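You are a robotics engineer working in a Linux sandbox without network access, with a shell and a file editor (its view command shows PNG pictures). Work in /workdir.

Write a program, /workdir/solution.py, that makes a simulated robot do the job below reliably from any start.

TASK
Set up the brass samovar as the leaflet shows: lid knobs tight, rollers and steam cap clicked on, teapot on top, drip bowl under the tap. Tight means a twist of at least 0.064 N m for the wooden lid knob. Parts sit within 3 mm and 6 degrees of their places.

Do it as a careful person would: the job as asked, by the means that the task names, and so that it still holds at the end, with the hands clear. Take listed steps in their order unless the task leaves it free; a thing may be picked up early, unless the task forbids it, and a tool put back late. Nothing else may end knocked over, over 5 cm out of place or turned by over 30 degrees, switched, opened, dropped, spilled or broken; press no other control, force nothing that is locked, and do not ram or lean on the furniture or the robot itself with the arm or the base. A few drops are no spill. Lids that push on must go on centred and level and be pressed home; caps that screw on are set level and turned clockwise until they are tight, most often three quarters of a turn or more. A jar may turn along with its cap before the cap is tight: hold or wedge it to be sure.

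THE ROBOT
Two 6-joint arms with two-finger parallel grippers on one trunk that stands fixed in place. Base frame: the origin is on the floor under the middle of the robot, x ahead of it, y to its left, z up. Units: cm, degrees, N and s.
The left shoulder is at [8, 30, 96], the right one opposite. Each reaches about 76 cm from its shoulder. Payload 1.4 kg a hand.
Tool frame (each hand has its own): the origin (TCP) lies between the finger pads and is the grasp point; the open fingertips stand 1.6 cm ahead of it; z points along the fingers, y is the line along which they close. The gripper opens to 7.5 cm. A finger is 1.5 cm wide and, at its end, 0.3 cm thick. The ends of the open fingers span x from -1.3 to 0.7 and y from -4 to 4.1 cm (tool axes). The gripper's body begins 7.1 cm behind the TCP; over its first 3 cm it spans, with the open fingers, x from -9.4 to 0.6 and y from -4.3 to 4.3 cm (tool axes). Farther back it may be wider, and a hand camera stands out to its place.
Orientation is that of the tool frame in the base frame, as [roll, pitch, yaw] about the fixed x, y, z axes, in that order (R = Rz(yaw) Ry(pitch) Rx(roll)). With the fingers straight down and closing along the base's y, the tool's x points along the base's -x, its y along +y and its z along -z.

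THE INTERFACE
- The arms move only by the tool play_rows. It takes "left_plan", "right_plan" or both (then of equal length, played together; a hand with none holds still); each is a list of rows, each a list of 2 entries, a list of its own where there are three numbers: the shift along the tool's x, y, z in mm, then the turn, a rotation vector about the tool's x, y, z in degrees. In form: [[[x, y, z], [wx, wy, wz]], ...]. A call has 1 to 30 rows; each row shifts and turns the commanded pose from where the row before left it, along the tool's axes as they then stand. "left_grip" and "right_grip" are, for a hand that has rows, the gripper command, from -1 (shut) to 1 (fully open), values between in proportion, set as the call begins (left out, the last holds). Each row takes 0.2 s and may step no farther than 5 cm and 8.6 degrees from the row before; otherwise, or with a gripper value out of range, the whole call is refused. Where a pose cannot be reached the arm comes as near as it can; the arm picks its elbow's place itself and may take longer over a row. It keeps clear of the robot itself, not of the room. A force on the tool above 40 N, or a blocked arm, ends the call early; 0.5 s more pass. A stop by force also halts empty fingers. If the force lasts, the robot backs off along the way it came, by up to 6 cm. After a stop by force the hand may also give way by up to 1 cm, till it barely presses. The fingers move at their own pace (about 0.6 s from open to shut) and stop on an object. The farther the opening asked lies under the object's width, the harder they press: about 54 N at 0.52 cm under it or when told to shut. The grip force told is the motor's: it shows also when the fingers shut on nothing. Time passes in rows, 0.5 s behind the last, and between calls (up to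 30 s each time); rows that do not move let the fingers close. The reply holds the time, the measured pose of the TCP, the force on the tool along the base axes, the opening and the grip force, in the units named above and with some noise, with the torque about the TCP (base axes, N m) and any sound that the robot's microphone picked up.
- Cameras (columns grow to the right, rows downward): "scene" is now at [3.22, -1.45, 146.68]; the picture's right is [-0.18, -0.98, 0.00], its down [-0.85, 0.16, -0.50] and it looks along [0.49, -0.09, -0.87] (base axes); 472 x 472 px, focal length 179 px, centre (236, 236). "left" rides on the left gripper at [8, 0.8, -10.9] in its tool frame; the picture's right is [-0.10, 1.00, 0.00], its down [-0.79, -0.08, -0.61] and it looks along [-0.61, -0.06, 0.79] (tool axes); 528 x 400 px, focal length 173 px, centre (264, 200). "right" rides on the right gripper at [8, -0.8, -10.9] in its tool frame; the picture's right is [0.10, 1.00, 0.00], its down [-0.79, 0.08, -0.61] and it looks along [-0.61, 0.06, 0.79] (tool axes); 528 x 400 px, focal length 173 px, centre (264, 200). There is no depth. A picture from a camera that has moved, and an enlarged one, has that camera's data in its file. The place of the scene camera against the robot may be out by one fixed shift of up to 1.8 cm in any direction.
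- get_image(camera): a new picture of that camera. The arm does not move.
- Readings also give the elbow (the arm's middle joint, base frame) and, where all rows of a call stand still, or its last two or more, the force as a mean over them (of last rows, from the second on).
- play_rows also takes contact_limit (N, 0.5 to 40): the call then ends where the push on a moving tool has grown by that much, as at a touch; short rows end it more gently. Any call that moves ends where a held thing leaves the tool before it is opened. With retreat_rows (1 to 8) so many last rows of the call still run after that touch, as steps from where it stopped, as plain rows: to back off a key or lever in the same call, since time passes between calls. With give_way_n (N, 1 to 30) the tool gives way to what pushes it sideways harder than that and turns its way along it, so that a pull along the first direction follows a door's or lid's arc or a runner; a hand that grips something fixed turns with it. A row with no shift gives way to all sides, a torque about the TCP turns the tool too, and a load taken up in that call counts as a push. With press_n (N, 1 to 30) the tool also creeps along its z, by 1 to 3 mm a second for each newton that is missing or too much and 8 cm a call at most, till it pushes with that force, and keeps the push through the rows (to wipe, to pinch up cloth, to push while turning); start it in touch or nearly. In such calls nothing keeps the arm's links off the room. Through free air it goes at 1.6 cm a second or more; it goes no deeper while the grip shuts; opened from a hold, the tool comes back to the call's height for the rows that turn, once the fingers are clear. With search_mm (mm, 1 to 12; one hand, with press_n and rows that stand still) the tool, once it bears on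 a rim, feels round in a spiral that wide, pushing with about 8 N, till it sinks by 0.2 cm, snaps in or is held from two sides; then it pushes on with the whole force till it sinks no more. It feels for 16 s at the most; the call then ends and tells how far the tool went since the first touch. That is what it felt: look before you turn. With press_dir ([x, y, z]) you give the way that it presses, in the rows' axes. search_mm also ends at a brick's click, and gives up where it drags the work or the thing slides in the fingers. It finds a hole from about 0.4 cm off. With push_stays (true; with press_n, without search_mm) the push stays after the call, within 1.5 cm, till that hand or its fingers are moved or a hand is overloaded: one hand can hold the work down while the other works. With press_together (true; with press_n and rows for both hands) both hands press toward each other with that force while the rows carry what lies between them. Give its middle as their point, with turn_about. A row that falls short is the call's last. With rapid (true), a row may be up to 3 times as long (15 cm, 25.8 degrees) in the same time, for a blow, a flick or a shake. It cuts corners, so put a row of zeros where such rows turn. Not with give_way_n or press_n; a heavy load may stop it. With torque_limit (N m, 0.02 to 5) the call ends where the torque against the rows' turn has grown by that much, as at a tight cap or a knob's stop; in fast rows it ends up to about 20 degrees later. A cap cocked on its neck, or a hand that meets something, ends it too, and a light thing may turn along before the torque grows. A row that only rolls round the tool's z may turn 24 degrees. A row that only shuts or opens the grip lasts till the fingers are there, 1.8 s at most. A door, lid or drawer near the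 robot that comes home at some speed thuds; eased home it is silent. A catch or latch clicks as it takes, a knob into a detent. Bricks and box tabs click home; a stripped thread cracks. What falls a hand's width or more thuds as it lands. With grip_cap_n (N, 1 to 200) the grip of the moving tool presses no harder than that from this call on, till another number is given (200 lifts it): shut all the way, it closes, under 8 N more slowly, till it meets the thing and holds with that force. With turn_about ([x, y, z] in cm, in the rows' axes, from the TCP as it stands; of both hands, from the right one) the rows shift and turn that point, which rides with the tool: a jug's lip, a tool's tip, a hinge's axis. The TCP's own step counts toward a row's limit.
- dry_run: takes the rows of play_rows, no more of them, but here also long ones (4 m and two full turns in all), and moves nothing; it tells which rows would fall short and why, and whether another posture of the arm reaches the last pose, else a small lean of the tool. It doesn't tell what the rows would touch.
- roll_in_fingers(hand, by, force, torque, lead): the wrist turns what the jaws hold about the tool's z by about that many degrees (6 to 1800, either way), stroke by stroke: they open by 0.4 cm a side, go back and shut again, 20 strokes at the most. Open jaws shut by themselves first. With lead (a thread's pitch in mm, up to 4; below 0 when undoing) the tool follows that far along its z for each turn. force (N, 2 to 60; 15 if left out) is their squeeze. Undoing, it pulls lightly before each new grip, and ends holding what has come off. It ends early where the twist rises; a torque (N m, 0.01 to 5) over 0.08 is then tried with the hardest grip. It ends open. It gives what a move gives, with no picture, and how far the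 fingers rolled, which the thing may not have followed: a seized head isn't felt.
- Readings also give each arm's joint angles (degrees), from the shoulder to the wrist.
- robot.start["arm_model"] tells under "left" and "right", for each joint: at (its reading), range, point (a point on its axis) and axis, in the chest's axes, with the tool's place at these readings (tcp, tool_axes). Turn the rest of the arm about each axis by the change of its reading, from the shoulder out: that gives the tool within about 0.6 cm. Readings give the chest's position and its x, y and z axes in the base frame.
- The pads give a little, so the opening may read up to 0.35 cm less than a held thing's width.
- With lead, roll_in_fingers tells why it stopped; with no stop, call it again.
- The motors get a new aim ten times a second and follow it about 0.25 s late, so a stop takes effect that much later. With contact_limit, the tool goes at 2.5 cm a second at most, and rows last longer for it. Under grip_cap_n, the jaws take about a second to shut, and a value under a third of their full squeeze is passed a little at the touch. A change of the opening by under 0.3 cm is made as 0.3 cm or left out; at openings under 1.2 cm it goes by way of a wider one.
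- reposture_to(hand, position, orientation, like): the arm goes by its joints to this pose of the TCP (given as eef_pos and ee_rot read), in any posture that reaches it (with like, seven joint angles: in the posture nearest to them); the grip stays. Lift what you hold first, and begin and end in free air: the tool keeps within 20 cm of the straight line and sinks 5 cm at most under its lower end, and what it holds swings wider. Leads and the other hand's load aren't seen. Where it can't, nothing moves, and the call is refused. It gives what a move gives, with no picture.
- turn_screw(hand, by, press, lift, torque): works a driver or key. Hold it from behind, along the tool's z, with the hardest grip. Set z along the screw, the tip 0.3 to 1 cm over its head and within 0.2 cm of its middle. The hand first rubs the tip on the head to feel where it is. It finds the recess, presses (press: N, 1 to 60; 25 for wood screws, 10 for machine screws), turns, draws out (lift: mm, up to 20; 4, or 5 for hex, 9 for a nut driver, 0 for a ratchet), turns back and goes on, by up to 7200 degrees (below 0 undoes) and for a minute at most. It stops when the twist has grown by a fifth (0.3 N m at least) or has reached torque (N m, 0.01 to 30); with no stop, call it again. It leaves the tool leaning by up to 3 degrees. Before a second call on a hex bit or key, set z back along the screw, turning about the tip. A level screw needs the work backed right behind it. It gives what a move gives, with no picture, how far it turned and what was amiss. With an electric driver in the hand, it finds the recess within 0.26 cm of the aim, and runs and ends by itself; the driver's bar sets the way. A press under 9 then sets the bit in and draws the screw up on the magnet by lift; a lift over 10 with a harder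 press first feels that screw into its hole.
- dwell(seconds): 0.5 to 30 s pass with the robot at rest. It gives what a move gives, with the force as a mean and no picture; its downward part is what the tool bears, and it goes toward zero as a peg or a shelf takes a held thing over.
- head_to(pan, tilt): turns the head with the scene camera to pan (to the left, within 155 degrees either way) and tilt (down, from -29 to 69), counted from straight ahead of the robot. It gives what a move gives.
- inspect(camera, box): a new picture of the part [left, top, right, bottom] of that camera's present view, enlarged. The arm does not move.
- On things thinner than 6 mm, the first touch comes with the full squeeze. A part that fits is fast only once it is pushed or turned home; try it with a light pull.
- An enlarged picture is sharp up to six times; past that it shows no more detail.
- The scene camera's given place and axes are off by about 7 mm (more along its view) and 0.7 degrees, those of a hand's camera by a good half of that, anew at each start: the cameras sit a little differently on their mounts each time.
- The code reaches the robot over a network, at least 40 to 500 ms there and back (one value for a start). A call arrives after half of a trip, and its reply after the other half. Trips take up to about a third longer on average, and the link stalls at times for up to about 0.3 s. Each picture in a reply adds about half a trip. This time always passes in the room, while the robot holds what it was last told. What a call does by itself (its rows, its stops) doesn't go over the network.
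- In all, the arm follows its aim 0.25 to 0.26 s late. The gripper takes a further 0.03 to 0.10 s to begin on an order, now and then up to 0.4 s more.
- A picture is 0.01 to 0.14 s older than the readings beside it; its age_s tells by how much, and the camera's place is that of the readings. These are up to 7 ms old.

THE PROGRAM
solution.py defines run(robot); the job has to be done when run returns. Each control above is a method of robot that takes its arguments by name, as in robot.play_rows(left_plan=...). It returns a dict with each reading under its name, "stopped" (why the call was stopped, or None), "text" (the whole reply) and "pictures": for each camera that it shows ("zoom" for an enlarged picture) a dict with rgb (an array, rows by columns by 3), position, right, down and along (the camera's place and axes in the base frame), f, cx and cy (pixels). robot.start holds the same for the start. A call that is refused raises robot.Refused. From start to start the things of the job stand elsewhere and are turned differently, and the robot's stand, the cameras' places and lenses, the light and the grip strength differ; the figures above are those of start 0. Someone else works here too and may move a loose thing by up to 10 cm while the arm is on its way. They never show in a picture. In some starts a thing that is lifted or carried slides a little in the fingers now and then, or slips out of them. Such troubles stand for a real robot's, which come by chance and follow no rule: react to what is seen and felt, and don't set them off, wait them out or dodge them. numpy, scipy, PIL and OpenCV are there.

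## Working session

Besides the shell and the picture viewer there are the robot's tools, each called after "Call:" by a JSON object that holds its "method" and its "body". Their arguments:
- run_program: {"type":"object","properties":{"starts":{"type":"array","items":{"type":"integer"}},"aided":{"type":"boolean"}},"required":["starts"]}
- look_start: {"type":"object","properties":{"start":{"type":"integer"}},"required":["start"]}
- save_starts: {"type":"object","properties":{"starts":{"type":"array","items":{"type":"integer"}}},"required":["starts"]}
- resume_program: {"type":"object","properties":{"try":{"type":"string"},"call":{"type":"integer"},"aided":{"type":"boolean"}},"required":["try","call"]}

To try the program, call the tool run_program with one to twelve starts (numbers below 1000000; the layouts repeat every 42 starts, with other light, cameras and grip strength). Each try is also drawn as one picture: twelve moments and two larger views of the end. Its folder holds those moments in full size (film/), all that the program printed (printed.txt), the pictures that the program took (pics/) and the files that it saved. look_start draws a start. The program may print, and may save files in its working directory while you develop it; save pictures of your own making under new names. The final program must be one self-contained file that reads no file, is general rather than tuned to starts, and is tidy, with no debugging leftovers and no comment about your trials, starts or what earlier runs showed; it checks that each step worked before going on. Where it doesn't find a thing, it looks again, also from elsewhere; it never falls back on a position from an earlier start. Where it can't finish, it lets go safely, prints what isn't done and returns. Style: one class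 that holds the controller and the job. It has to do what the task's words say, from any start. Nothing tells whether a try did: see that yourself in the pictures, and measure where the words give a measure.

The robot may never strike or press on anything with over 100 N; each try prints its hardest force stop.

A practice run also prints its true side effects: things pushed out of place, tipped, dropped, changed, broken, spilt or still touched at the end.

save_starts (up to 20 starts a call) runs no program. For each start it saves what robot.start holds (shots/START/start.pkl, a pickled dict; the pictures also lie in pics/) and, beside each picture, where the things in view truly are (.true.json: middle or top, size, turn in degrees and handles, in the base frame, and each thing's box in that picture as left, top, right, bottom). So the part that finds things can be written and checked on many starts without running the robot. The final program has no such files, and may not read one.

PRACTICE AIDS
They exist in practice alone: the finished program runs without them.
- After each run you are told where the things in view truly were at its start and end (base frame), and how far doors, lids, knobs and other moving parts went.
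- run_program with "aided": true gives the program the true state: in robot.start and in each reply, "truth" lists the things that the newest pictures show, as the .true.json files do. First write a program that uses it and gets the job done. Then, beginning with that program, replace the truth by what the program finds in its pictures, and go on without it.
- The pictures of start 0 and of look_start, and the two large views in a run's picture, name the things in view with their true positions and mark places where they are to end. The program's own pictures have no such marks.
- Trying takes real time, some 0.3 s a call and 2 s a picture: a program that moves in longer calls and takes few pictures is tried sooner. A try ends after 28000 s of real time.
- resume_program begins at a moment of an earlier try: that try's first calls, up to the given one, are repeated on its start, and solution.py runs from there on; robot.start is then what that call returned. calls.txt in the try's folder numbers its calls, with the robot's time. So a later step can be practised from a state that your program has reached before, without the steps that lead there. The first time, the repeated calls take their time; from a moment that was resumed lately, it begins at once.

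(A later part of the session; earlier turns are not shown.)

```bash
cd /workdir; python3 - <<'E'
from PIL import Image
import glob
fs=sorted(glob.glob('runs/045_start21/pics/*_zoom.png'))[:10]
ims=[Image.open(f) for f in fs]
print([ (f[-12:],i.size) for f,i in zip(fs,ims)])
W=5
M=Image.new('RGB',(ims[0].width*W,ims[0].height*2))
for k,i in enumerate(ims): M.paste(i,((k%W)*i.width,(k//W)*i.height))
M=M.resize((1900,int(M.height*1900/M.width)))
M.save('tmp/b.png')
E
```

```text
[('009_zoom.png', (472, 472)), ('010_zoom.png', (472, 472)), ('011_zoom.png', (472, 472)), ('012_zoom.png', (472, 472)), ('013_zoom.png', (472, 472)), ('014_zoom.png', (472, 472)), ('015_zoom.png', (472, 472)), ('016_zoom.png', (472, 472)), ('017_zoom.png', (472, 472)), ('018_zoom.png', (472, 472))]
```

View /workdir/tmp/b.png

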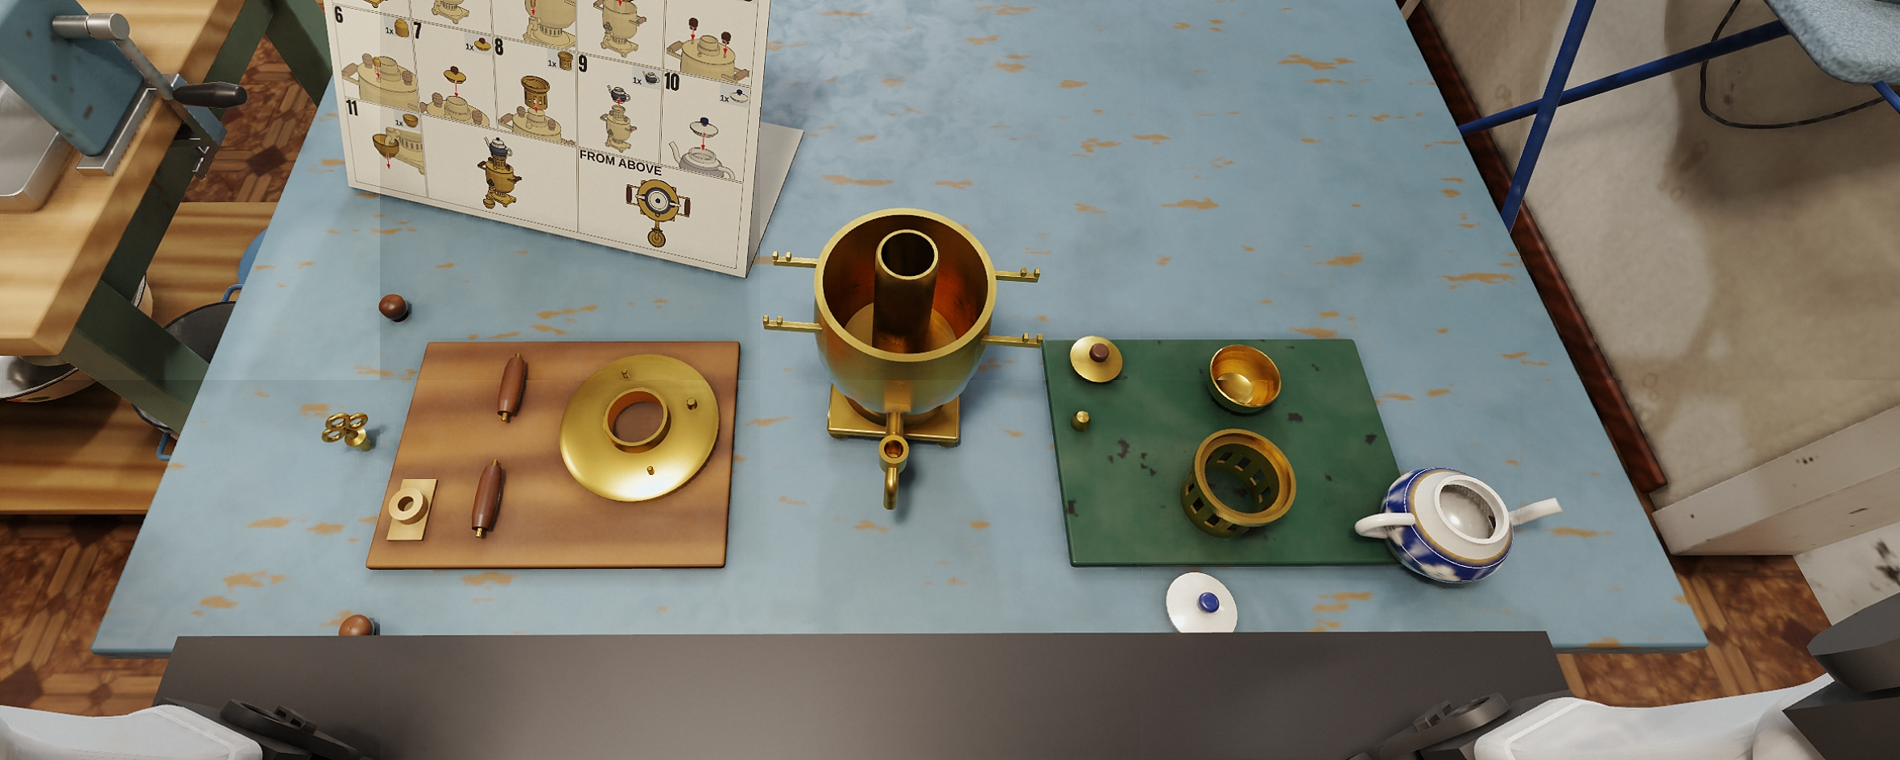

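```bash
cd /workdir; cat src/i_plan.py
```

```text
    # ------------------------------------------------------------ planning

    def obstacles(self, *but):
        """A search tree over the surfaces of all that stands on the table."""
        things = [self.samovar, self.leaflet] + [part for part in self.parts if part not in but
                                                 and not any(part.carried_by(arm.hand) for arm in self.arms)]
        stand = apply(self.boards[0].T, CUTTING_BOARD.surface[CUTTING_BOARD.surface[:, 2] > 1])
        return cKDTree(np.vstack([apply(thing.world, thing.shape.surface) for thing in things] + [stand]))

    def gaps(self, points, radii, tree):
        """How far spheres are from the things, the furniture and the robot's trunk (2 cm at most).

        Fingertips may brush the table and the boards.
        """
        length, half = TABLE_SIZE[0], TABLE_SIZE[1] / 2
        local = apply(inv(self.table.T), points)
        local[..., 1] = abs(local[..., 1])
        gaps = [box_distance(local, (0, 0, -60), (length, half, 0)), box_distance(local, (0, half + 6, -60), (length, 200, 28)),
                box_distance(points, (-8, -42, 0), (18, 42, 89.5)), box_distance(points, (-12, -8, 0), (6, 8, 160))]
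        gaps += [box_distance(apply(inv(board.T), points), (*-BOARD_HALF, -9), (*BOARD_HALF, 1)) for board in self.boards]
        gaps = np.min(gaps, 0) + 0.1
        for chosen in (radii < 1.1, radii >= 1.1):
            if chosen.any():
                found = tree.query(points[:, chosen], distance_upper_bound=radii[chosen].max() + 2)[0]
                gaps[:, chosen] = np.minimum(gaps[:, chosen], found)
        return np.minimum(gaps - radii, 2)

    def clearance(self, arm, q, width, tree):
        """The least gap at each posture: of the fingers, and of the rest of the arm."""
        gaps, count = self.gaps(*arm.spheres(q, width), tree), 2 * len(arm.FINGER_SPHERES)
        return gaps[:, :count].min(1), gaps[:, count:].min(1)

    def apart(self, arm, q, posture=None):
        """How far the arm keeps from the other, as that stands or at the posture, beyond what the robot asks for."""
        other, thinned = self.other(arm), np.r_[0:2 * len(arm.FINGER_SPHERES):4, 2 * len(arm.FINGER_SPHERES) - 1, -29:0]
        points, radii = arm.spheres(q, arm.width)
        centres, sizes = other.spheres((other.q if posture is None else posture)[None], other.width)
        gaps = norm(points[:, thinned, None] - centres[0, thinned], axis=-1) - sizes[thinned] - radii[thinned, None]
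        return gaps.min((1, 2)) - 2

    def path_clearance(self, arm, path, tree):
        """The least gap at each posture, of the arm and what it holds."""
        gaps = *self.clearance(arm, path, arm.width, tree), self.apart(arm, path)
        if arm.held:
            surface, T = arm.held.shape.surface, arm.place(path) @ arm.held.T
            points = surface[::len(surface) // 100 + 1] @ T[:, :3, :3].swapaxes(1, 2) + T[:, None, :3, 3]
            gaps += (self.gaps(points, np.zeros(points.shape[1]), tree).min(1),)
        return np.min(gaps, 0)

    def route(self, arm, goal):
        """The corners of a clear way to the goal's joint angles; ways grow at random from both ends till two meet."""
        tree, ends = self.obstacles(), np.array([arm.q, goal])
        near, margin, ways = self.path_clearance(arm, ends, tree), 1.7, ([ends[:1]], [ends[1:]])

        def clear(a, b):
            path = np.linspace(a, b, int(abs(b - a).max() / 1.5) + 3)
            needed = np.minimum((near - 0.3 + abs(path[:, None] - ends).max(-1) / 12).min(1), margin)
            return all((self.path_clearance(arm, path[k::4], tree) >= needed[k::4]).all() for k in (2, 0, 1, 3) if k < len(path))

        if clear(*ends):
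            return [goal]
        for k in range(1500):
            own, others, margin = ways[k % 2], ways[1 - k % 2], np.interp(k, (150, 700), (1.7, 1.0))
            way = own[RANDOM.integers(len(own))] if k % 3 else own[0]
            toward = way[-1] + (others[0][0] - way[-1]) * max(RANDOM.uniform(-0.3, 0.6), 0)
            shift = (RANDOM.normal(size=3) / 2.5 + Z * RANDOM.random()) * min(6 + k / 10, 16)
            q = arm.reach(shifted(arm.place(toward), shift)) + RANDOM.normal(size=6) * np.r_[0, 0, 0, 1, 1, 2] * min(k / 10, 12)
            if arm.room(q) > 3 and clear(way[-1], q):
                own.append(np.vstack([way, q]))
                rest = min(others, key=lambda other: abs(other[-1] - q).max())
                if clear(q, rest[-1]):
                    corners = list(np.vstack([own[-1], rest[::-1]])[::-1 if k % 2 else 1])
                    for i in range(len(corners) - 2, 0, -1):
                        if clear(corners[i - 1], corners[i + 1]):
                            del corners[i]
                    return corners[1:]
        raise Failed(f'no clear way for the {arm.name} arm')

    def reach_costs(self, arm, tools, widths, offsets, tree, leeway=0.0):
        """The cost of bringing the tool to each of the poses by way of the offsets; infinite where it can't."""
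        q = np.array([arm.reach(shifted(tools, offset)) for offset in [np.zeros(3), *offsets]])
        room = arm.room(q).min(0)
        stretch = np.maximum(56 - np.nan_to_num(q[..., 2]).min(0), 0) / 14
        costs = np.where(room > 6 - 15 * leeway, 3 * np.maximum(1 - room / 20, 0) ** 2 + stretch ** 2, np.inf)
        for k, posture in enumerate(q):
            left = np.isfinite(costs)
            if left.any():
                fingers, rest = self.clearance(arm, posture[left], widths[left], tree)
                tight = np.maximum(1 - fingers / 0.5, 0) ** 2 + 2 * np.maximum(1 - rest / 1.2, 0) ** 2 + 0.5 - rest / 4
                costs[left] += np.where((fingers > -0.03 - leeway) & (rest > -leeway), tight * (0.2 if k else 1), np.inf)
        low = np.maximum(TABLE_HEIGHT + 8 - (tools @ np.r_[8, 0, -10.9, 1])[:, 2], 0)
        lean = np.interp(tools[:, 2, 2], (-1, -0.55, 0.2), (0, 0.22, 4.3))
        return costs + lean + tools[:, 2, 1] ** 2 + low / 4 + np.maximum(low - 4.5, 0)

    def pressing(self, arm, q):
        """The way to press a part home at this posture, and how hard the arm can press that way.

        The push leans to the samovar's foot, lest that tip, and along the fingers where the wrist needs it.
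        """
        tool = arm.place(q)
        down = unit((self.samovar.T[:3, 3] - apply(tool, Z)) * [0.5, 0.5, 1])
        ways = [unit(down + k * tool[:3, 2] * [1, 1, 0]) for k in (0, 0.12, 0.24)]
        way = max(ways, key=lambda way: min(arm.strength(q, way), CLICK_FORCE))
        return way, arm.strength(q, way)

    def weakness(self, arm, tools, costs):
        """The further cost of poses at which the arm may be too weak to make a part click."""
        strengths = [self.pressing(arm, q)[1] if cost < 12 else 0 for q, cost in zip(arm.reach(tools), costs)]
        return np.maximum(CLICK_FORCE - np.array(strengths), 0) / 2

    def hold_costs(self, kind, T, offsets, wanted=True, clicks=False):
        """For each arm and hold of a part at T: the cost, and the tool's pose, of the best of its twins."""
        tools = T @ kind.twins @ kind.tools[:, None]
        surface = apply(T, kind.shape.surface)
        tree = cKDTree(np.vstack([self.scene.data[norm(self.scene.data - T[:3, 3], axis=1) < 35], surface]))
        widths = np.repeat([grip.opening for grip in kind.grips], len(kind.twins)).reshape(tools.shape[:2])
        costs = np.full((2,) + widths.shape, np.inf)
        for arm, cost, chosen in zip(self.arms, costs, np.broadcast_to(wanted, costs.shape[:2])):
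            chosen = chosen[:, None] & (tools[..., 2, 2] < 0.15)
            cost[chosen] = self.reach_costs(arm, tools[chosen], widths[chosen], offsets, tree)
            if clicks:
                cost[chosen] += self.weakness(arm, tools[chosen], cost[chosen])
        return costs.min(2), tools[np.arange(len(tools)), costs.argmin(2)]

    def free_spots(self, part):
        """Places on free and level ground where the part may be put down."""
        x, y = self.samovar.T[:2, 3]
        spots = np.stack(np.meshgrid(np.arange(26, 54.), y + np.arange(-24, 32.), 0), -1).reshape(-1, 3)
        spots[:, 2], reach = self.floor(spots), part.shape.reach
        foot = 0.75 * reach + 1
        free = self.scene.query(spots + Z)[0] - reach
        good = ((self.floor(spots, foot) == self.floor(spots, -foot)) & (free > 1.2)
                & (apply(inv(self.table.T), spots)[:, 0] > reach + 3))
        chosen = []
        for spot in spots[good][np.argsort((0.04 * norm(spots[:, :2] - [38, 0], axis=1) - np.minimum(free, 5))[good])]:
            if all(norm(spot - other) > 9 for other in chosen):
                chosen.append(spot)
        return chosen[:4]

    def stops(self, part):
        """Poses in which the part may be put down for a new grip."""
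        kind, most = part.kind, max(angle_between(part.T[:3, 2], Z) + 15, part.kind.stops[0])
        return [shifted(kind.resting(tilt, yaw), spot) for spot in self.free_spots(part)
                for tilt in kind.stops if tilt <= most for yaw in kind.yaws(tilt, 30)]

    def plan(self, part, seat=None):
        """The next leg of a part's best way to its seat, or anywhere: cost, arm, hold, tool at the start, and the stop or None."""
        kind, lift, self.scene = part.kind, [LIFT * Z], self.obstacles(part)
        start, tools = self.hold_costs(kind, part.T, lift)
        start += np.array([grip.cost for grip in kind.grips]) + part.setbacks
        end = np.min([self.hold_costs(kind, T, way, clicks=seat.fixing == 'click')[0] + cost
                      for T, way, cost in self.goals(seat)], 0) if seat else 0
        totals, stops = [start + end], [None]
        if seat and totals[0].min() > 3.5 and np.isfinite(start.min()):
            stops += self.stops(part)
            middle = np.array([self.hold_costs(kind, T, lift)[0] for T in stops[1:]]).reshape(-1, *start.shape)
            onward = (middle + end).min((1, 2), initial=np.inf) + 3
            second = (middle + onward[:, None, None]).min(0, initial=np.inf)
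            onward = np.minimum(onward, (middle + second).min((1, 2), initial=np.inf) + 3)
            totals += list(start + middle + onward[:, None, None])
        stop, side, hold = np.unravel_index(np.argmin(totals), np.shape(totals))
        return np.min(totals), self.arms[side], hold, tools[side, hold], stops[stop]

    def held_costs(self, arm, poses, offsets):
        """The cost of bringing what the arm holds to each of the poses."""
        widths = np.full(len(poses), arm.grasp.opening)
        return self.reach_costs(arm, poses @ inv(arm.held.T), widths, offsets, self.obstacles(), 0.3)

    def best_twin(self, arm, goals):
        """Of the poses that look like those of the goals, the one to which the held part is best brought, and the way."""
        twins = arm.held.kind.twins
        costs = np.array([self.held_costs(arm, T @ twins, way) + cost for T, way, cost in goals])
        if not np.isfinite(costs.min()):
            arm.chances = 0
            raise Failed(f'the {arm.held.kind.name} lies badly in the fingers')
        goal, twin = np.unravel_index(costs.argmin(), costs.shape)
        return goals[goal][0] @ twins[twin], goals[goal][1]

    def easy_stop(self, arm):
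        """Where the held part is best put down: on free ground, and as nearly at rest as the hand can get it."""
        part, self.scene = arm.held, self.obstacles()
        poses = (spins(np.arange(0, 360, 20))[:, None] @ joint((0, 0, 0), 1, np.arange(90, 230, 4)) @ part.T).reshape(-1, 4, 4)
        tilts = np.degrees(np.arccos(poses[:, 2, 2].clip(-1, 1)))
        lean = np.min([abs(tilts - tilt) + 20 * k for k, tilt in enumerate(part.kind.stops)], 0)
        poses[:, :2, 3] = -poses[:, :2, :3] @ part.shape.middle
        poses[:, 2, 3] = -(poses[:, 2, :3] @ part.shape.surface.T).min(1)
        for rise in (0, 1):
            stops = np.vstack([shifted(poses, spot + rise * Z) for spot in self.free_spots(part)])
            costs = self.held_costs(arm, stops, [LIFT * Z]) + np.resize(lean, len(stops)) / 2
            if np.isfinite(costs.min()):
                return stops[costs.argmin()]
        raise Failed(f'there is no place to put the {part.kind.name} down')

    def raking(self, part):
        """The best arm, pose of the tool and shift for shut fingers to push a part into the open."""
        n, points, tree = 8000, apply(part.T, part.shape.surface[::10]) + 0.3 * Z, self.obstacles(part)
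        ways = spins(np.arange(0, 360, 9))[:, :3, 0]
        swept = [points + k * ways[:, None] for k in range(1, 6)]
        rubbing = sum((self.gaps(each, np.zeros(len(points)), tree) < 0.2).mean(1) for each in swept)
        room = np.minimum(cKDTree(tree.data[:, :2]).query(swept[-1][..., :2])[0], apply(inv(self.table.T), swept[-1])[..., 0])
        ways, worth = np.resize(ways, (n, 3)), np.resize(np.minimum(room.min(1), 6) - 20 * rubbing - 5 * ways[:, 0], n)
        tips = part.middle - RANDOM.uniform(1, part.shape.reach + 1.2, (n, 1)) * ways
        tips[:, 2] = self.floor(tips) + 0.45
        leans = spins(RANDOM.uniform(0, 360, n)) @ joint((0, 0, 0), 1, RANDOM.uniform(105, 180, n))
        tools = shifted(leans @ spins(RANDOM.uniform(0, 360, n)) @ pose(-1.6 * Z), tips)
        pushes, backs = (part.middle + 3 * ways - tips) * [1, 1, 0], -LIFT * tools[:, :3, 2]
        costs = np.array([self.reach_costs(arm, tools, np.zeros(n), [backs / 2, backs], self.obstacles())
                          + self.reach_costs(arm, shifted(tools, pushes), np.zeros(n), [-pushes / 3, -pushes / 1.5, backs], tree)
                          for arm in self.arms]) - worth
        if self.aloft(part) or not np.isfinite(costs.min()):
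            raise Failed(f'no finger reaches the {part.kind.name}')
        side, best = np.unravel_index(costs.argmin(), costs.shape)
        return self.arms[side], tools[best], pushes[best]

    def stroke(self, knob):
        """The best arm to turn a knob, and the tool's poses along its clockwise stroke, seen from the knob's seat."""
        tree, place, best = self.obstacles(knob), pose(self.goal(knob.seat)[:3, 3]), (np.inf, None, None)
        outward = unit((knob.middle - knob.parent.middle) * [1, 1, 0])
        for arm, pitch in itertools.product(self.arms, range(30, 75, 5)):
            tools = spins(np.arange(360, 0, -5)) @ TURNING.tool(pitch, 1)
            costs = self.reach_costs(arm, place @ tools, np.full(72, TURNING.opening), [], tree)
            lean, bend = np.nan_to_num(arm.reach(place @ tools)[:, 1:3]).T
            costs += np.maximum(70 - bend, 0) / 30
            for start, length in itertools.product(range(72), (7, 10, 13, 16)):
                steps = np.arange(start, start + length) % 72
                cost = costs[steps].max() + np.ptp(lean[steps]) / 15 + abs(tools[steps, :3, 1] @ outward).min()
                best = min(best, (cost + pitch / 120 + 30 / length, arm, tools[steps]), key=first)
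        if not best[1]:
            raise Failed(f'there is no room to turn the {knob.seat.name}')
        return best[1:]

    def carrier(self, seat):
        return next((part for part in self.parts if part.kind is seat.carrier), self.samovar)

    def ways(self, seat):
        return seat.ways @ self.samovar.T[:3, :3].T

    def goal(self, seat):
        """Where a part belongs. The play of those that are stacked is not let add up."""
        T = self.carrier(seat).world @ seat.T
        if not seat.T[:2, 3].any():
            T[:2, 3] = (T[:2, 3] + self.samovar.T[:2, 3]) / 2
        return pose(T[:3, 3], self.samovar.T[:3, :3]) if seat.kind.period else T

    def goals(self, seat):
        """The poses in which a part may be let go on its seat, each with a way there and a cost."""
        return [(self.goal(seat) @ upright((0, 0, 0), yaw), way, 1.5 * bool(yaw) + abs(yaw) / 40)
                for yaw in (0, *seat.askew) for way in self.ways(seat)]
```

```bash
cd /workdir; cat src/h_move.py
```

```text
    # ------------------------------------------------------------ moving

    def take(self, reply):
        """Takes in the readings of a reply."""
        self.reply = reply
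        self.heard += str(reply.get('heard', ''))
        for arm in self.arms:
            # The joints' readings are rounded; those of the tool refine them.
            q = np.delete(reply[f'{arm.name}_joint angles'], 2)
            T, weights = arm.links(q)[6], np.array([2, 2, 2, 0.8, 0.8, 0.8])
            R = Rotation.from_euler('xyz', reply[f'{arm.name}_ee_rot'], degrees=True).as_matrix()
            error = weights * np.r_[reply[f'{arm.name}_eef_pos'] - T[:3, 3], rotvec(R @ T[:3, :3].T)]
            J = arm.jacobian(q) * weights[:, None]
            arm.moved_to(q + np.linalg.solve(J.T @ J + np.eye(6), J.T @ error))
            arm.opened_to(reply[f'{arm.name}_grip_width'])

    def resync(self, arm):
        """Commands the arm to stay where it is, so that its command is known again."""
        arm.push, arm.bias = np.zeros(3), np.zeros(6)
        arm.command = np.clip(arm.readings, arm.LOW + 0.5, arm.HIGH - 0.5)
        T = arm.links(arm.command)[6]
        self.take(self.robot.reposture_to(
            hand=arm.name, position=T[:3, 3].tolist(), like=np.insert(arm.command, 2, 0).tolist(),
            orientation=Rotation.from_matrix(T[:3, :3]).as_euler('xyz', degrees=True).tolist()))

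    def play(self, arm, commands, opening=None, **options):
        """Sends the joint commands as rows of the tool."""
        commands, rows = np.clip(commands, arm.LOW + 0.5, arm.HIGH - 0.5), []
        for a, b in zip([arm.command, *commands], commands):
            step = twist(inv(arm.links(a)[6]) @ arm.links(b)[6])
            tools = arm.links(np.linspace(a, b, 2 + int(max(norm(step[:3]) / 4.5, norm(step[3:]) / 7.8))))[6]
            rows += [[(10 * T[:3, 3]).tolist(), rotvec(T).tolist()] for T in inv(tools[:-1]) @ tools[1:]]
        if opening is not None:
            options[f'{arm.name}_grip'] = opening / 3.75 - 1
        for k in range(0, len(rows), 30):
            self.take(self.robot.play_rows(**{f'{arm.name}_plan': rows[k:k + 30]}, **options))
            stop, short = self.reply['stopped'], 'out of reach' in self.reply['text']
            fell = 'thud' in str(self.reply.get('heard'))
            if stop and arm.held and 'left the tool' in stop:
                self.lose(arm)
            if stop or short or fell:
                break
        arm.command = commands[-1]
        lags = abs(arm.command - arm.readings).max() > (2.5 if short else 6 + norm(arm.push))
        if stop or short or fell or lags:
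            self.resync(arm)
        if stop or fell or lags:
            raise Failed(stop or ('something has fallen' if fell else f'the {arm.name} arm did not get there'))

    def drive(self, arm, path, opening=None, push=0 * Z, lead=1.0, **options):
        """Runs along a path of readings, one to a row, leading each joint that moves by its friction.

        The command also bears a push (a vector in N), which grows or fades over the first rows.
        """
        ways = np.sign(np.diff(path, axis=0).round(4))
        pushes = arm.push + np.outer(np.minimum(np.arange(len(path)) / min(3, len(ways)), 1), push - arm.push)
        commands = [q + arm.bias + arm.torques(q, force) / arm.STIFFNESS + way * lead * arm.friction(q)
                    for q, force, way in zip(path, pushes, np.vstack([ways[:1], ways]))]
        arm.push = push
        self.play(arm, commands + commands[-1:], opening, **options)
        return ways[-1]

    def follow(self, arm, corners, pace=3.0, opening=None, push=0 * Z, lead=1.0, free=True):
        """Moves through the corners, easing in and out. In free air, what the joints lag goes into their bias."""
        if np.isnan(corners).any():
            raise Failed(f'out of the {arm.name} arm\'s reach')
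        path = [arm.readings]
        for corner in corners:
            a = path[-1]
            b = a + (arm.as_readings(corner) - a) * (abs(corner - arm.true_angles(a)) > 0.03)
            step = twist(inv(arm.links(a)[6]) @ arm.links(b)[6])
            size = max(norm(step[:3]) / pace, max(norm(step[3:]), abs(b - a).max()) / (2.2 * pace))
            share = np.linspace(0, 1, 4 + int(1.4 * size))[1:, None]
            path += list(a + (b - a) * share ** 2 * (3 - 2 * share))
        way = self.drive(arm, np.array(path), opening, push, lead)
        if free and not push.any():
            lag = abs(way) * np.clip(b - arm.readings - way * (1 - lead) * arm.friction(b), -3, 3)
            scatter = np.clip(lag, -0.6, 0.6)
            arm.bias = np.clip(arm.bias + lag - scatter + 0.2 * scatter * (abs(arm.readings - path[0]) > 0.7), -2.5, 2.5)

    def sweep_arc(self, arm, tools, push=0 * Z):
        """Takes the tool through closely spaced poses, one to a row."""
        corners = arm.reach(np.array(tools))
        if np.isnan(corners).any():
            raise Failed(f'out of the {arm.name} arm\'s reach')
        self.drive(arm, np.array([arm.as_readings(q) for q in corners]), push=push)

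    def bear(self, arm, push=0 * Z):
        """Stays in place and pushes with this force."""
        self.follow(arm, [arm.q], 1.5, push=push, free=False)

    def back_off(self, arm, *shifts):
        """Moves the hand away by the shifts, or by as much of them as is in reach."""
        for share, bend, pull in itertools.product((1, 0.7, 0.4), (38, 0), (0, 0.5, 1)):
            inward = pull * unit((arm.shoulder - arm.hand.T[:3, 3]) * [1, 1, 0])
            corners = np.array([arm.reach(shifted(arm.hand.T, share * shift + inward)) for shift in shifts])
            if arm.room(corners).min() > 1 and corners[:, 2].min() > bend:
                return self.follow(arm, corners, 1.5)
        raise Failed(f'the {arm.name} hand cannot back off')

    def under_tap(self, arm):
        offset = apply(arm.hand.T, Z) - self.goal(SEATS[-1])[:3, 3]
        return norm(offset[:2]) < 7 and offset[2] < 5.5

    def withdraw(self, arm, shift=LIFT * Z):
        """Backs the hand off by the shift; from under the tap it leaves sideways, by the way with the most room."""
        if not self.under_tap(arm):
            return self.back_off(arm, shift)
        tree, rise = self.obstacles(), max(TABLE_HEIGHT + 4.4 - apply(arm.hand.T, Z)[2], 0) * Z

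        def room(shifts):
            path = arm.reach(shifted(arm.hand.T, shifts))
            gaps = self.path_clearance(arm, path, tree) if arm.room(path).min() > 1 else -9
            return np.min(gaps) + np.mean(gaps)

        self.back_off(arm, rise, max(self.ways(SEATS[-1]) * [1, 1, 0] + rise, key=room)[0])

    def travel(self, arm, tool, opening=None, pace=3.0):
        """Takes the tool to a pose by a clear way."""
        goal = arm.reach(tool)
        if arm.room(goal) < 0.5:
            raise Failed(f'out of the {arm.name} arm\'s reach')
        if self.apart(arm, goal[None]).min() < 1:
            self.park(self.other(arm))
        self.follow(arm, self.route(arm, goal), pace, opening)

    def park(self, arm):
        """Takes the arm to its side, out of the way and out of the head's view."""
        if abs(arm.q - arm.PARKED).max() > 5:
            self.follow(arm, self.route(arm, arm.PARKED), 4)
            self.resync(arm)

    def grip(self, arm, opening, force=200):
        """Moves the fingers, with the arm at ease lest their jolt set a joint slipping."""
        self.drive(arm, np.tile(arm.readings, (2 if opening else 6, 1)), opening, grip_cap_n=force)

    def correction(self, arm, tool, tip, leeway):
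        """The joints' turns after which the shoulder alone lowers the tip (tool axes) to its place.

        They are the wrist's, helped by the elbow only where the wrist can't, and keep the tip near its
        height. leeway tells how many degrees the tool may be off about the base's axes.
        """
        turns, weights, reluctance = np.zeros(6), 1 / np.r_[0.02, 0.02, 0.02, leeway], np.diag([1e3, 0, 4, 0, 0, 0])
        for _ in range(3):
            T, J = arm.place(arm.q + turns), arm.jacobian(arm.q + turns)
            J[:3] += np.radians(np.cross(J[3:].T, T[:3, :3] @ tip)).T
            error = np.r_[apply(tool, tip) - apply(T, tip), rotvec(tool @ inv(T))]
            turns += np.linalg.lstsq(np.vstack([J * weights[:, None], reluctance]),
                                     np.r_[error * weights, -reluctance @ turns], rcond=None)[0]
        rise = J[2, 2:] @ turns[2:]
        return np.r_[0, (np.clip(rise, -0.25, 0.8) - rise) / J[2, 1], turns[2:]]

    def settle(self, arm, tool, tip=Z, within=0.25):
        """Brings the tip (tool axes) near to its place by all joints."""
        for _ in range(3):
            if norm(apply(tool, tip) - apply(arm.hand.T, tip)) > within or norm(rotvec(tool @ inv(arm.hand.T))) > 1.3:
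                self.follow(arm, [arm.reach(tool)], 1, lead=0.9)

    def aim(self, arm, tool, tip, leeway=(1.2, 1.2, 1.2), slack=1.0):
        """Trims the wrist so that the shoulder alone will lower the tip to its place; tells if it had to.

        All joints stick and slip. The fewer of them move, the straighter the last millimetres are.
        Each joint is led a little harder until it has slipped.
        """
        leads, last = np.full(6, 0.8), np.zeros(6)
        for k in range(7):
            error = self.correction(arm, tool, tip, leeway)
            error *= abs(error) > arm.SLIP * (0.55 + 0.06 * k) * slack
            if not error.any():
                return k > 0
            leads = np.where(error * last > 0, leads + 0.3, np.where(error * last < 0, 0.6, leads))
            last, before = error, arm.readings
            self.follow(arm, [arm.q + error], 1, lead=leads, free=False)
            crept = (arm.readings - before) * (error == 0)
            arm.bias = np.clip(arm.bias - crept * (abs(crept) > 0.2), -2.5, 2.5)
        return True

    def lower(self, arm, tool, tip):
        """Lowers the tip to the height of its place by the shoulder alone, or till it bears lightly on something."""
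        for lead in (1, 1.35, 1.7):
            drop = (apply(tool, tip) - apply(arm.hand.T, tip))[2]
            if drop < -0.12:
                self.follow(arm, [arm.q + np.eye(6)[1] * drop / arm.jacobian(arm.q)[2, 1]], 0.5, lead=lead, free=False)
```

```bash
cd /workdir; cat src/e_arm.py; cat trake.py
```

```text
# ---------------------------------------------------------------- an arm

def joint(offset, axis, degrees):
    """Poses at an offset, turned about x, y or z (0, 1, 2) by each of the angles."""
    T = np.tile(pose(offset), np.shape(degrees) + (1, 1))
    i, j = (axis + 1) % 3, (axis + 2) % 3
    T[..., i, i] = T[..., j, j] = np.cos(np.radians(degrees))
    T[..., j, i] = np.sin(np.radians(degrees))
    T[..., i, j] = -T[..., j, i]
    return T


class Arm:
    """One arm's kinematics, and what has been learnt of how its true joints differ from their readings.

    Joint angles are true ones unless they are called readings. The errors are a Kalman filter's state:
    joint offsets, joint flex under load, a twist of the base, and one of the tool that fades with travel.
    """
    LOW, HIGH = np.array([-148, -88, 16, -88, 2, -118]), np.array([173, 118, 175, 88, 178, 118])
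    PARKED = np.array([-66, -8, 92, 78, 90, 0.])
    FLANGE = pose((16.63, 0, -4.4), turn(Y * 90))
    WEIGHTS = ((1, (0, 0, 13), 12), (2, (12, 0, 5), 9), (3, (4, 0, 2), 4.5), (4, (3, 0, 0), 4), (5, (8, 0, 0), 6))
    FRICTION = np.array([0.25, 0.17, 0.08, 0.52, 0.44, 0.38])
    SLIP = np.array([0.16, 0.35, 0.45, 0.35, 0.3, 0.7])
    STIFFNESS = np.radians([80, 80, 80, 10, 10, 10])
    FLEX, FLEX_DOUBT = np.array([0, 0, 0, 0, 0, 0.]), np.array([0.01, 0.3, 0.3, 1, 1, 1])
    LOCAL_DOUBT = np.array([0.1, 0.1, 0.1, 0.2, 0.2, 0.2])

    # Spheres (x, y, z, radius) that cover the links, the gripper's body and a finger.
    LINK_SPHERES = {1: [(0, 0, 13, 6), (0, 0, 20, 6)], 2: [(6.1 * k, 0, 1.5 * k, 5.5) for k in range(5)],
                    3: [(7.4, 0, 6.3, 5.2), (7.4, 0, 0, 4.5)]}
    PALM_SPHERES = np.array([(x, y, -7.6, 2.3) for x in (-8.2, -5.7, -3.2, -0.7) for y in (-3, 0, 3)]
                            + [(-4.4, 0, z, 3.8) for z in (-11, -14, -17, -20)]
                            + [(-8.5, 0, -10, 2.4), (2, 0, -13.5, 1.8), (5.3, 0, -13, 1.8), (8.7, 0, -11.8, 1.9)])
    FINGER_SPHERES = finger_spheres()

    def __init__(self, name):
        self.name, self.side = name, 1 if name == 'left' else -1
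        self.shoulder = np.array([6, 30 * self.side, 96])
        self.errors = np.r_[np.zeros(6), self.FLEX, np.zeros(12)]
        self.doubt = np.diag(np.r_[[2.0] * 6, self.FLEX_DOUBT, 1.2, 1.2, 0.4, 0.3, 0.3, 1, self.LOCAL_DOUBT] ** 2)
        self.readings = self.command = self.held = self.grasp = self.twin = None
        self.push, self.bias, self.chances = np.zeros(3), np.zeros(6), 0
        self.hand = Frame(np.eye(4), PALM)
        self.camera = Frame(np.eye(4), parent=self.hand)
        self.fingers = [Frame(np.eye(4), shape, self.hand) for shape in FINGERS]
        self.limbs = Frame(np.eye(4), FOREARM), Frame(np.eye(4), WRIST)

    def links(self, q):
        """The frames of the six links and of the tool."""
        q, s = np.moveaxis(np.asarray(q, float), -1, 0), self.side
        steps = (joint(self.shoulder, 2, -s * q[0]), joint((2, 0, 0), 1, q[1]), joint((0, 0, 26.4), 1, q[2] - 90),
                 joint((24.5, 0, 6), 1, q[3]), joint((7.4, 0, 0), 2, s * (q[4] - 90)), joint((0, 0, 0), 0, -s * q[5]),
                 self.FLANGE)
        return list(itertools.accumulate(steps, np.matmul))

    def angles(self, T):
        """The joint angles that put the tool at the poses; NaN where none do."""
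        wrist = T @ inv(self.FLANGE)
        x, y, z = np.moveaxis(wrist[..., :3, 3] - self.shoulder, -1, 0)
        pan = np.arctan2(y, x)
        R = joint((0, 0, 0), 2, -np.degrees(pan)) @ wrist
        pitch, roll = np.arctan2(-R[..., 2, 0], R[..., 0, 0]), np.arctan2(-R[..., 1, 2], R[..., 1, 1])
        u, v = np.hypot(x, y) - 2 - 7.4 * np.cos(pitch), z + 7.4 * np.sin(pitch)
        with np.errstate(invalid='ignore'):
            lean = np.pi / 2 - np.arctan2(v, u) - np.arccos((60.71 + u * u + v * v) / (52.8 * np.hypot(u, v)))
        fore = np.arctan2(6, 24.5) - np.arctan2(v - 26.4 * np.cos(lean), u - 26.4 * np.sin(lean))
        yaw = np.arcsin(np.clip(R[..., 1, 0], -1, 1))
        return np.degrees(np.stack([-self.side * pan, lean, fore - lean + np.pi / 2, pitch - fore,
                                    np.pi / 2 + self.side * yaw, -self.side * roll], -1))

    def jacobian(self, q):
        """The tool's shift and turn (base axes) for a degree of each joint."""
        links, s = self.links(q), self.side
        axes = [sign * link[:3, k] for link, k, sign in zip(links, (2, 1, 1, 1, 2, 0), (-s, 1, 1, 1, s, -s))]
        return np.array([np.r_[np.radians(np.cross(a, links[6][:3, 3] - link[:3, 3])), a]
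                         for a, link in zip(axes, links)]).T

    def torques(self, q, force):
        """The joint torques, in N m, that go with a force at the tool."""
        return np.degrees(force @ self.jacobian(q)[:3]) / 100

    def weight(self, q):
        """The torques that the arm's own weight puts on the joints."""
        links, J = self.links(q), self.jacobian(q)
        total = np.zeros(6)
        for k, middle, newtons in self.WEIGHTS:
            rise = np.degrees(J[2]) + np.cross(J[3:].T, apply(links[k], middle) - links[6][:3, 3])[:, 2]
            total[:k + 1] -= newtons * rise[:k + 1] / 100
        return total

    def strength(self, q, way):
        """The hardest push in a direction; any harder, and a joint gives so far that the arm counts as blocked."""
        return 12 / abs(self.torques(q, way) / self.STIFFNESS).max()

    def friction(self, q):
        """The degrees by which each joint trails its command."""
        return self.FRICTION + 0.09 * abs(self.weight(q))

    def true_angles(self, readings, errors=None):
        errors = self.errors if errors is None else errors
        return readings + errors[:6] + errors[6:12] * self.weight(readings)

    def as_readings(self, q):
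        guess = 2 * q - self.true_angles(q)
        return guess + q - self.true_angles(guess)

    def _base(self, errors):
        return pose(self.shoulder) @ untwist(errors[12:18]) @ pose(-self.shoulder)

    def place(self, q, errors=None):
        """Where the tool truly is at these joint angles."""
        errors = self.errors if errors is None else errors
        return self._base(errors) @ self.links(q)[6] @ untwist(errors[18:])

    def reach(self, T):
        """The joint angles that truly put the tool at the poses."""
        return self.angles(inv(self._base(self.errors)) @ T @ inv(untwist(self.errors[18:])))

    def room(self, q):
        """How many degrees the joints have left to their nearest limit."""
        readings = q - self.errors[:6]
        return np.nan_to_num(np.minimum(readings - self.LOW, self.HIGH - readings).min(-1), nan=-99)

    def spheres(self, q, width):
        """Centres and radii of the spheres that cover the arm; the fingers' come first."""
        finger = self.FINGER_SPHERES + np.c_[0, 1, 0, 0] * np.reshape(width, (-1, 1, 1)) / 2
        palm = self.PALM_SPHERES.copy()
        palm[-1, 1] = 0.8 * self.side
        links, base, tool = self.links(q), self._base(self.errors), self.place(q)
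        groups = [(tool, finger), (tool, finger * [1, -1, 1, 1]), (tool, palm[None])]
        groups += [(base @ links[k], np.array([spheres])) for k, spheres in self.LINK_SPHERES.items()]
        return (np.hstack([local[..., :3] @ T[:, :3, :3].swapaxes(1, 2) + T[:, None, :3, 3] for T, local in groups]),
                np.concatenate([local[0, :, 3] for _, local in groups]))

    def opened_to(self, width):
        self.width = width
        for side, finger in zip((-1, 1), self.fingers):
            finger.T = pose(Y * side * width / 2)

    def moved_to(self, readings):
        if self.readings is not None:
            fade = np.r_[np.ones(18), [np.exp(-max(norm(readings - self.readings) - 0.3, 0) / 40)] * 6]
            self.errors *= fade
            self.doubt = self.doubt * np.outer(fade, fade) + np.diag((1 - fade ** 2) * np.r_[[0] * 18, self.LOCAL_DOUBT] ** 2)
        self.readings, self.q = readings, self.true_angles(readings)
        self.hand.T = self.expected = self.place(self.q)
        for limb, link in zip(self.limbs, self.links(self.q)[2:]):
            limb.T = self._base(self.errors) @ link

    def _sensitivity(self):
        nudged = self.errors + 1e-3 * np.eye(24)
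        return np.array([twist(inv(self.expected) @ self.place(self.true_angles(self.readings, e), e))
                         for e in nudged]).T / 1e-3

    def hand_doubt(self):
        H = self._sensitivity()
        return H @ self.doubt @ H.T

    def learn(self, covariance):
        """Takes in a fit that has moved the hand's frame and left it with this covariance."""
        H, seen = self._sensitivity(), self.hand.T
        before = H @ self.doubt @ H.T
        gain = self.doubt @ H.T @ inv(before)
        for _ in range(2):
            self.errors = self.errors + gain @ twist(inv(self.expected) @ seen)
            self.moved_to(self.readings)
        self.doubt = self.doubt - gain @ (before - covariance) @ gain.T
"""offline: parts dropped near the samovar; how many can be gripped, and how many after raking"""
from tp import *
def job(a):
    S,k,tilt=a;kind=KINDS[k];J=world(S);R=np.random.default_rng(S*100+k);out=[]
    p=[p for p in J.parts if p.kind is kind]
    if not p:return a,''
    p=p[0]
    for _ in range(8):
        tree=J.obstacles(p)
        while 1:
            r,az=R.uniform(6,15),R.uniform(0,2*np.pi);c=np.r_[J.samovar.T[:2,3]+r*np.array([np.cos(az),np.sin(az)]),0];c[2]=J.floor(c)
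            p.T=shifted(kind.resting(tilt,R.uniform(0,360)),c);P=apply(p.T,p.shape.surface);f=J.floor(P)
            if tree.query(P)[0].min()>.25 and f.min()==f.max() and abs(apply(inv(J.samovar.T),P)[:,:2]).max(1).min()>5.5:break
        o='';at=apply(inv(J.samovar.T),c)[:2].round()
        for n in range(4):
            if np.isfinite(J.plan(p)[0]):o+='.';break
            try: t=time.time();arm,tool,push=J.raking(p);p.move(pose(4*unit(push)));o+='r'
            except Failed:o+=f'X{at}';break
        else:o+=f'?{at}'
        out.append(o)
    return (S,kind.name,tilt),' '.join(out)
if __name__=='__main__':
    from multiprocessing import Pool
    for r in Pool(2).imap(job,[(S,k,t) for k,t in((6,90),(8,99),(9,87),(11,90),(5,137)) for S in(9,0,11)]):print(*r,flush=True)
```

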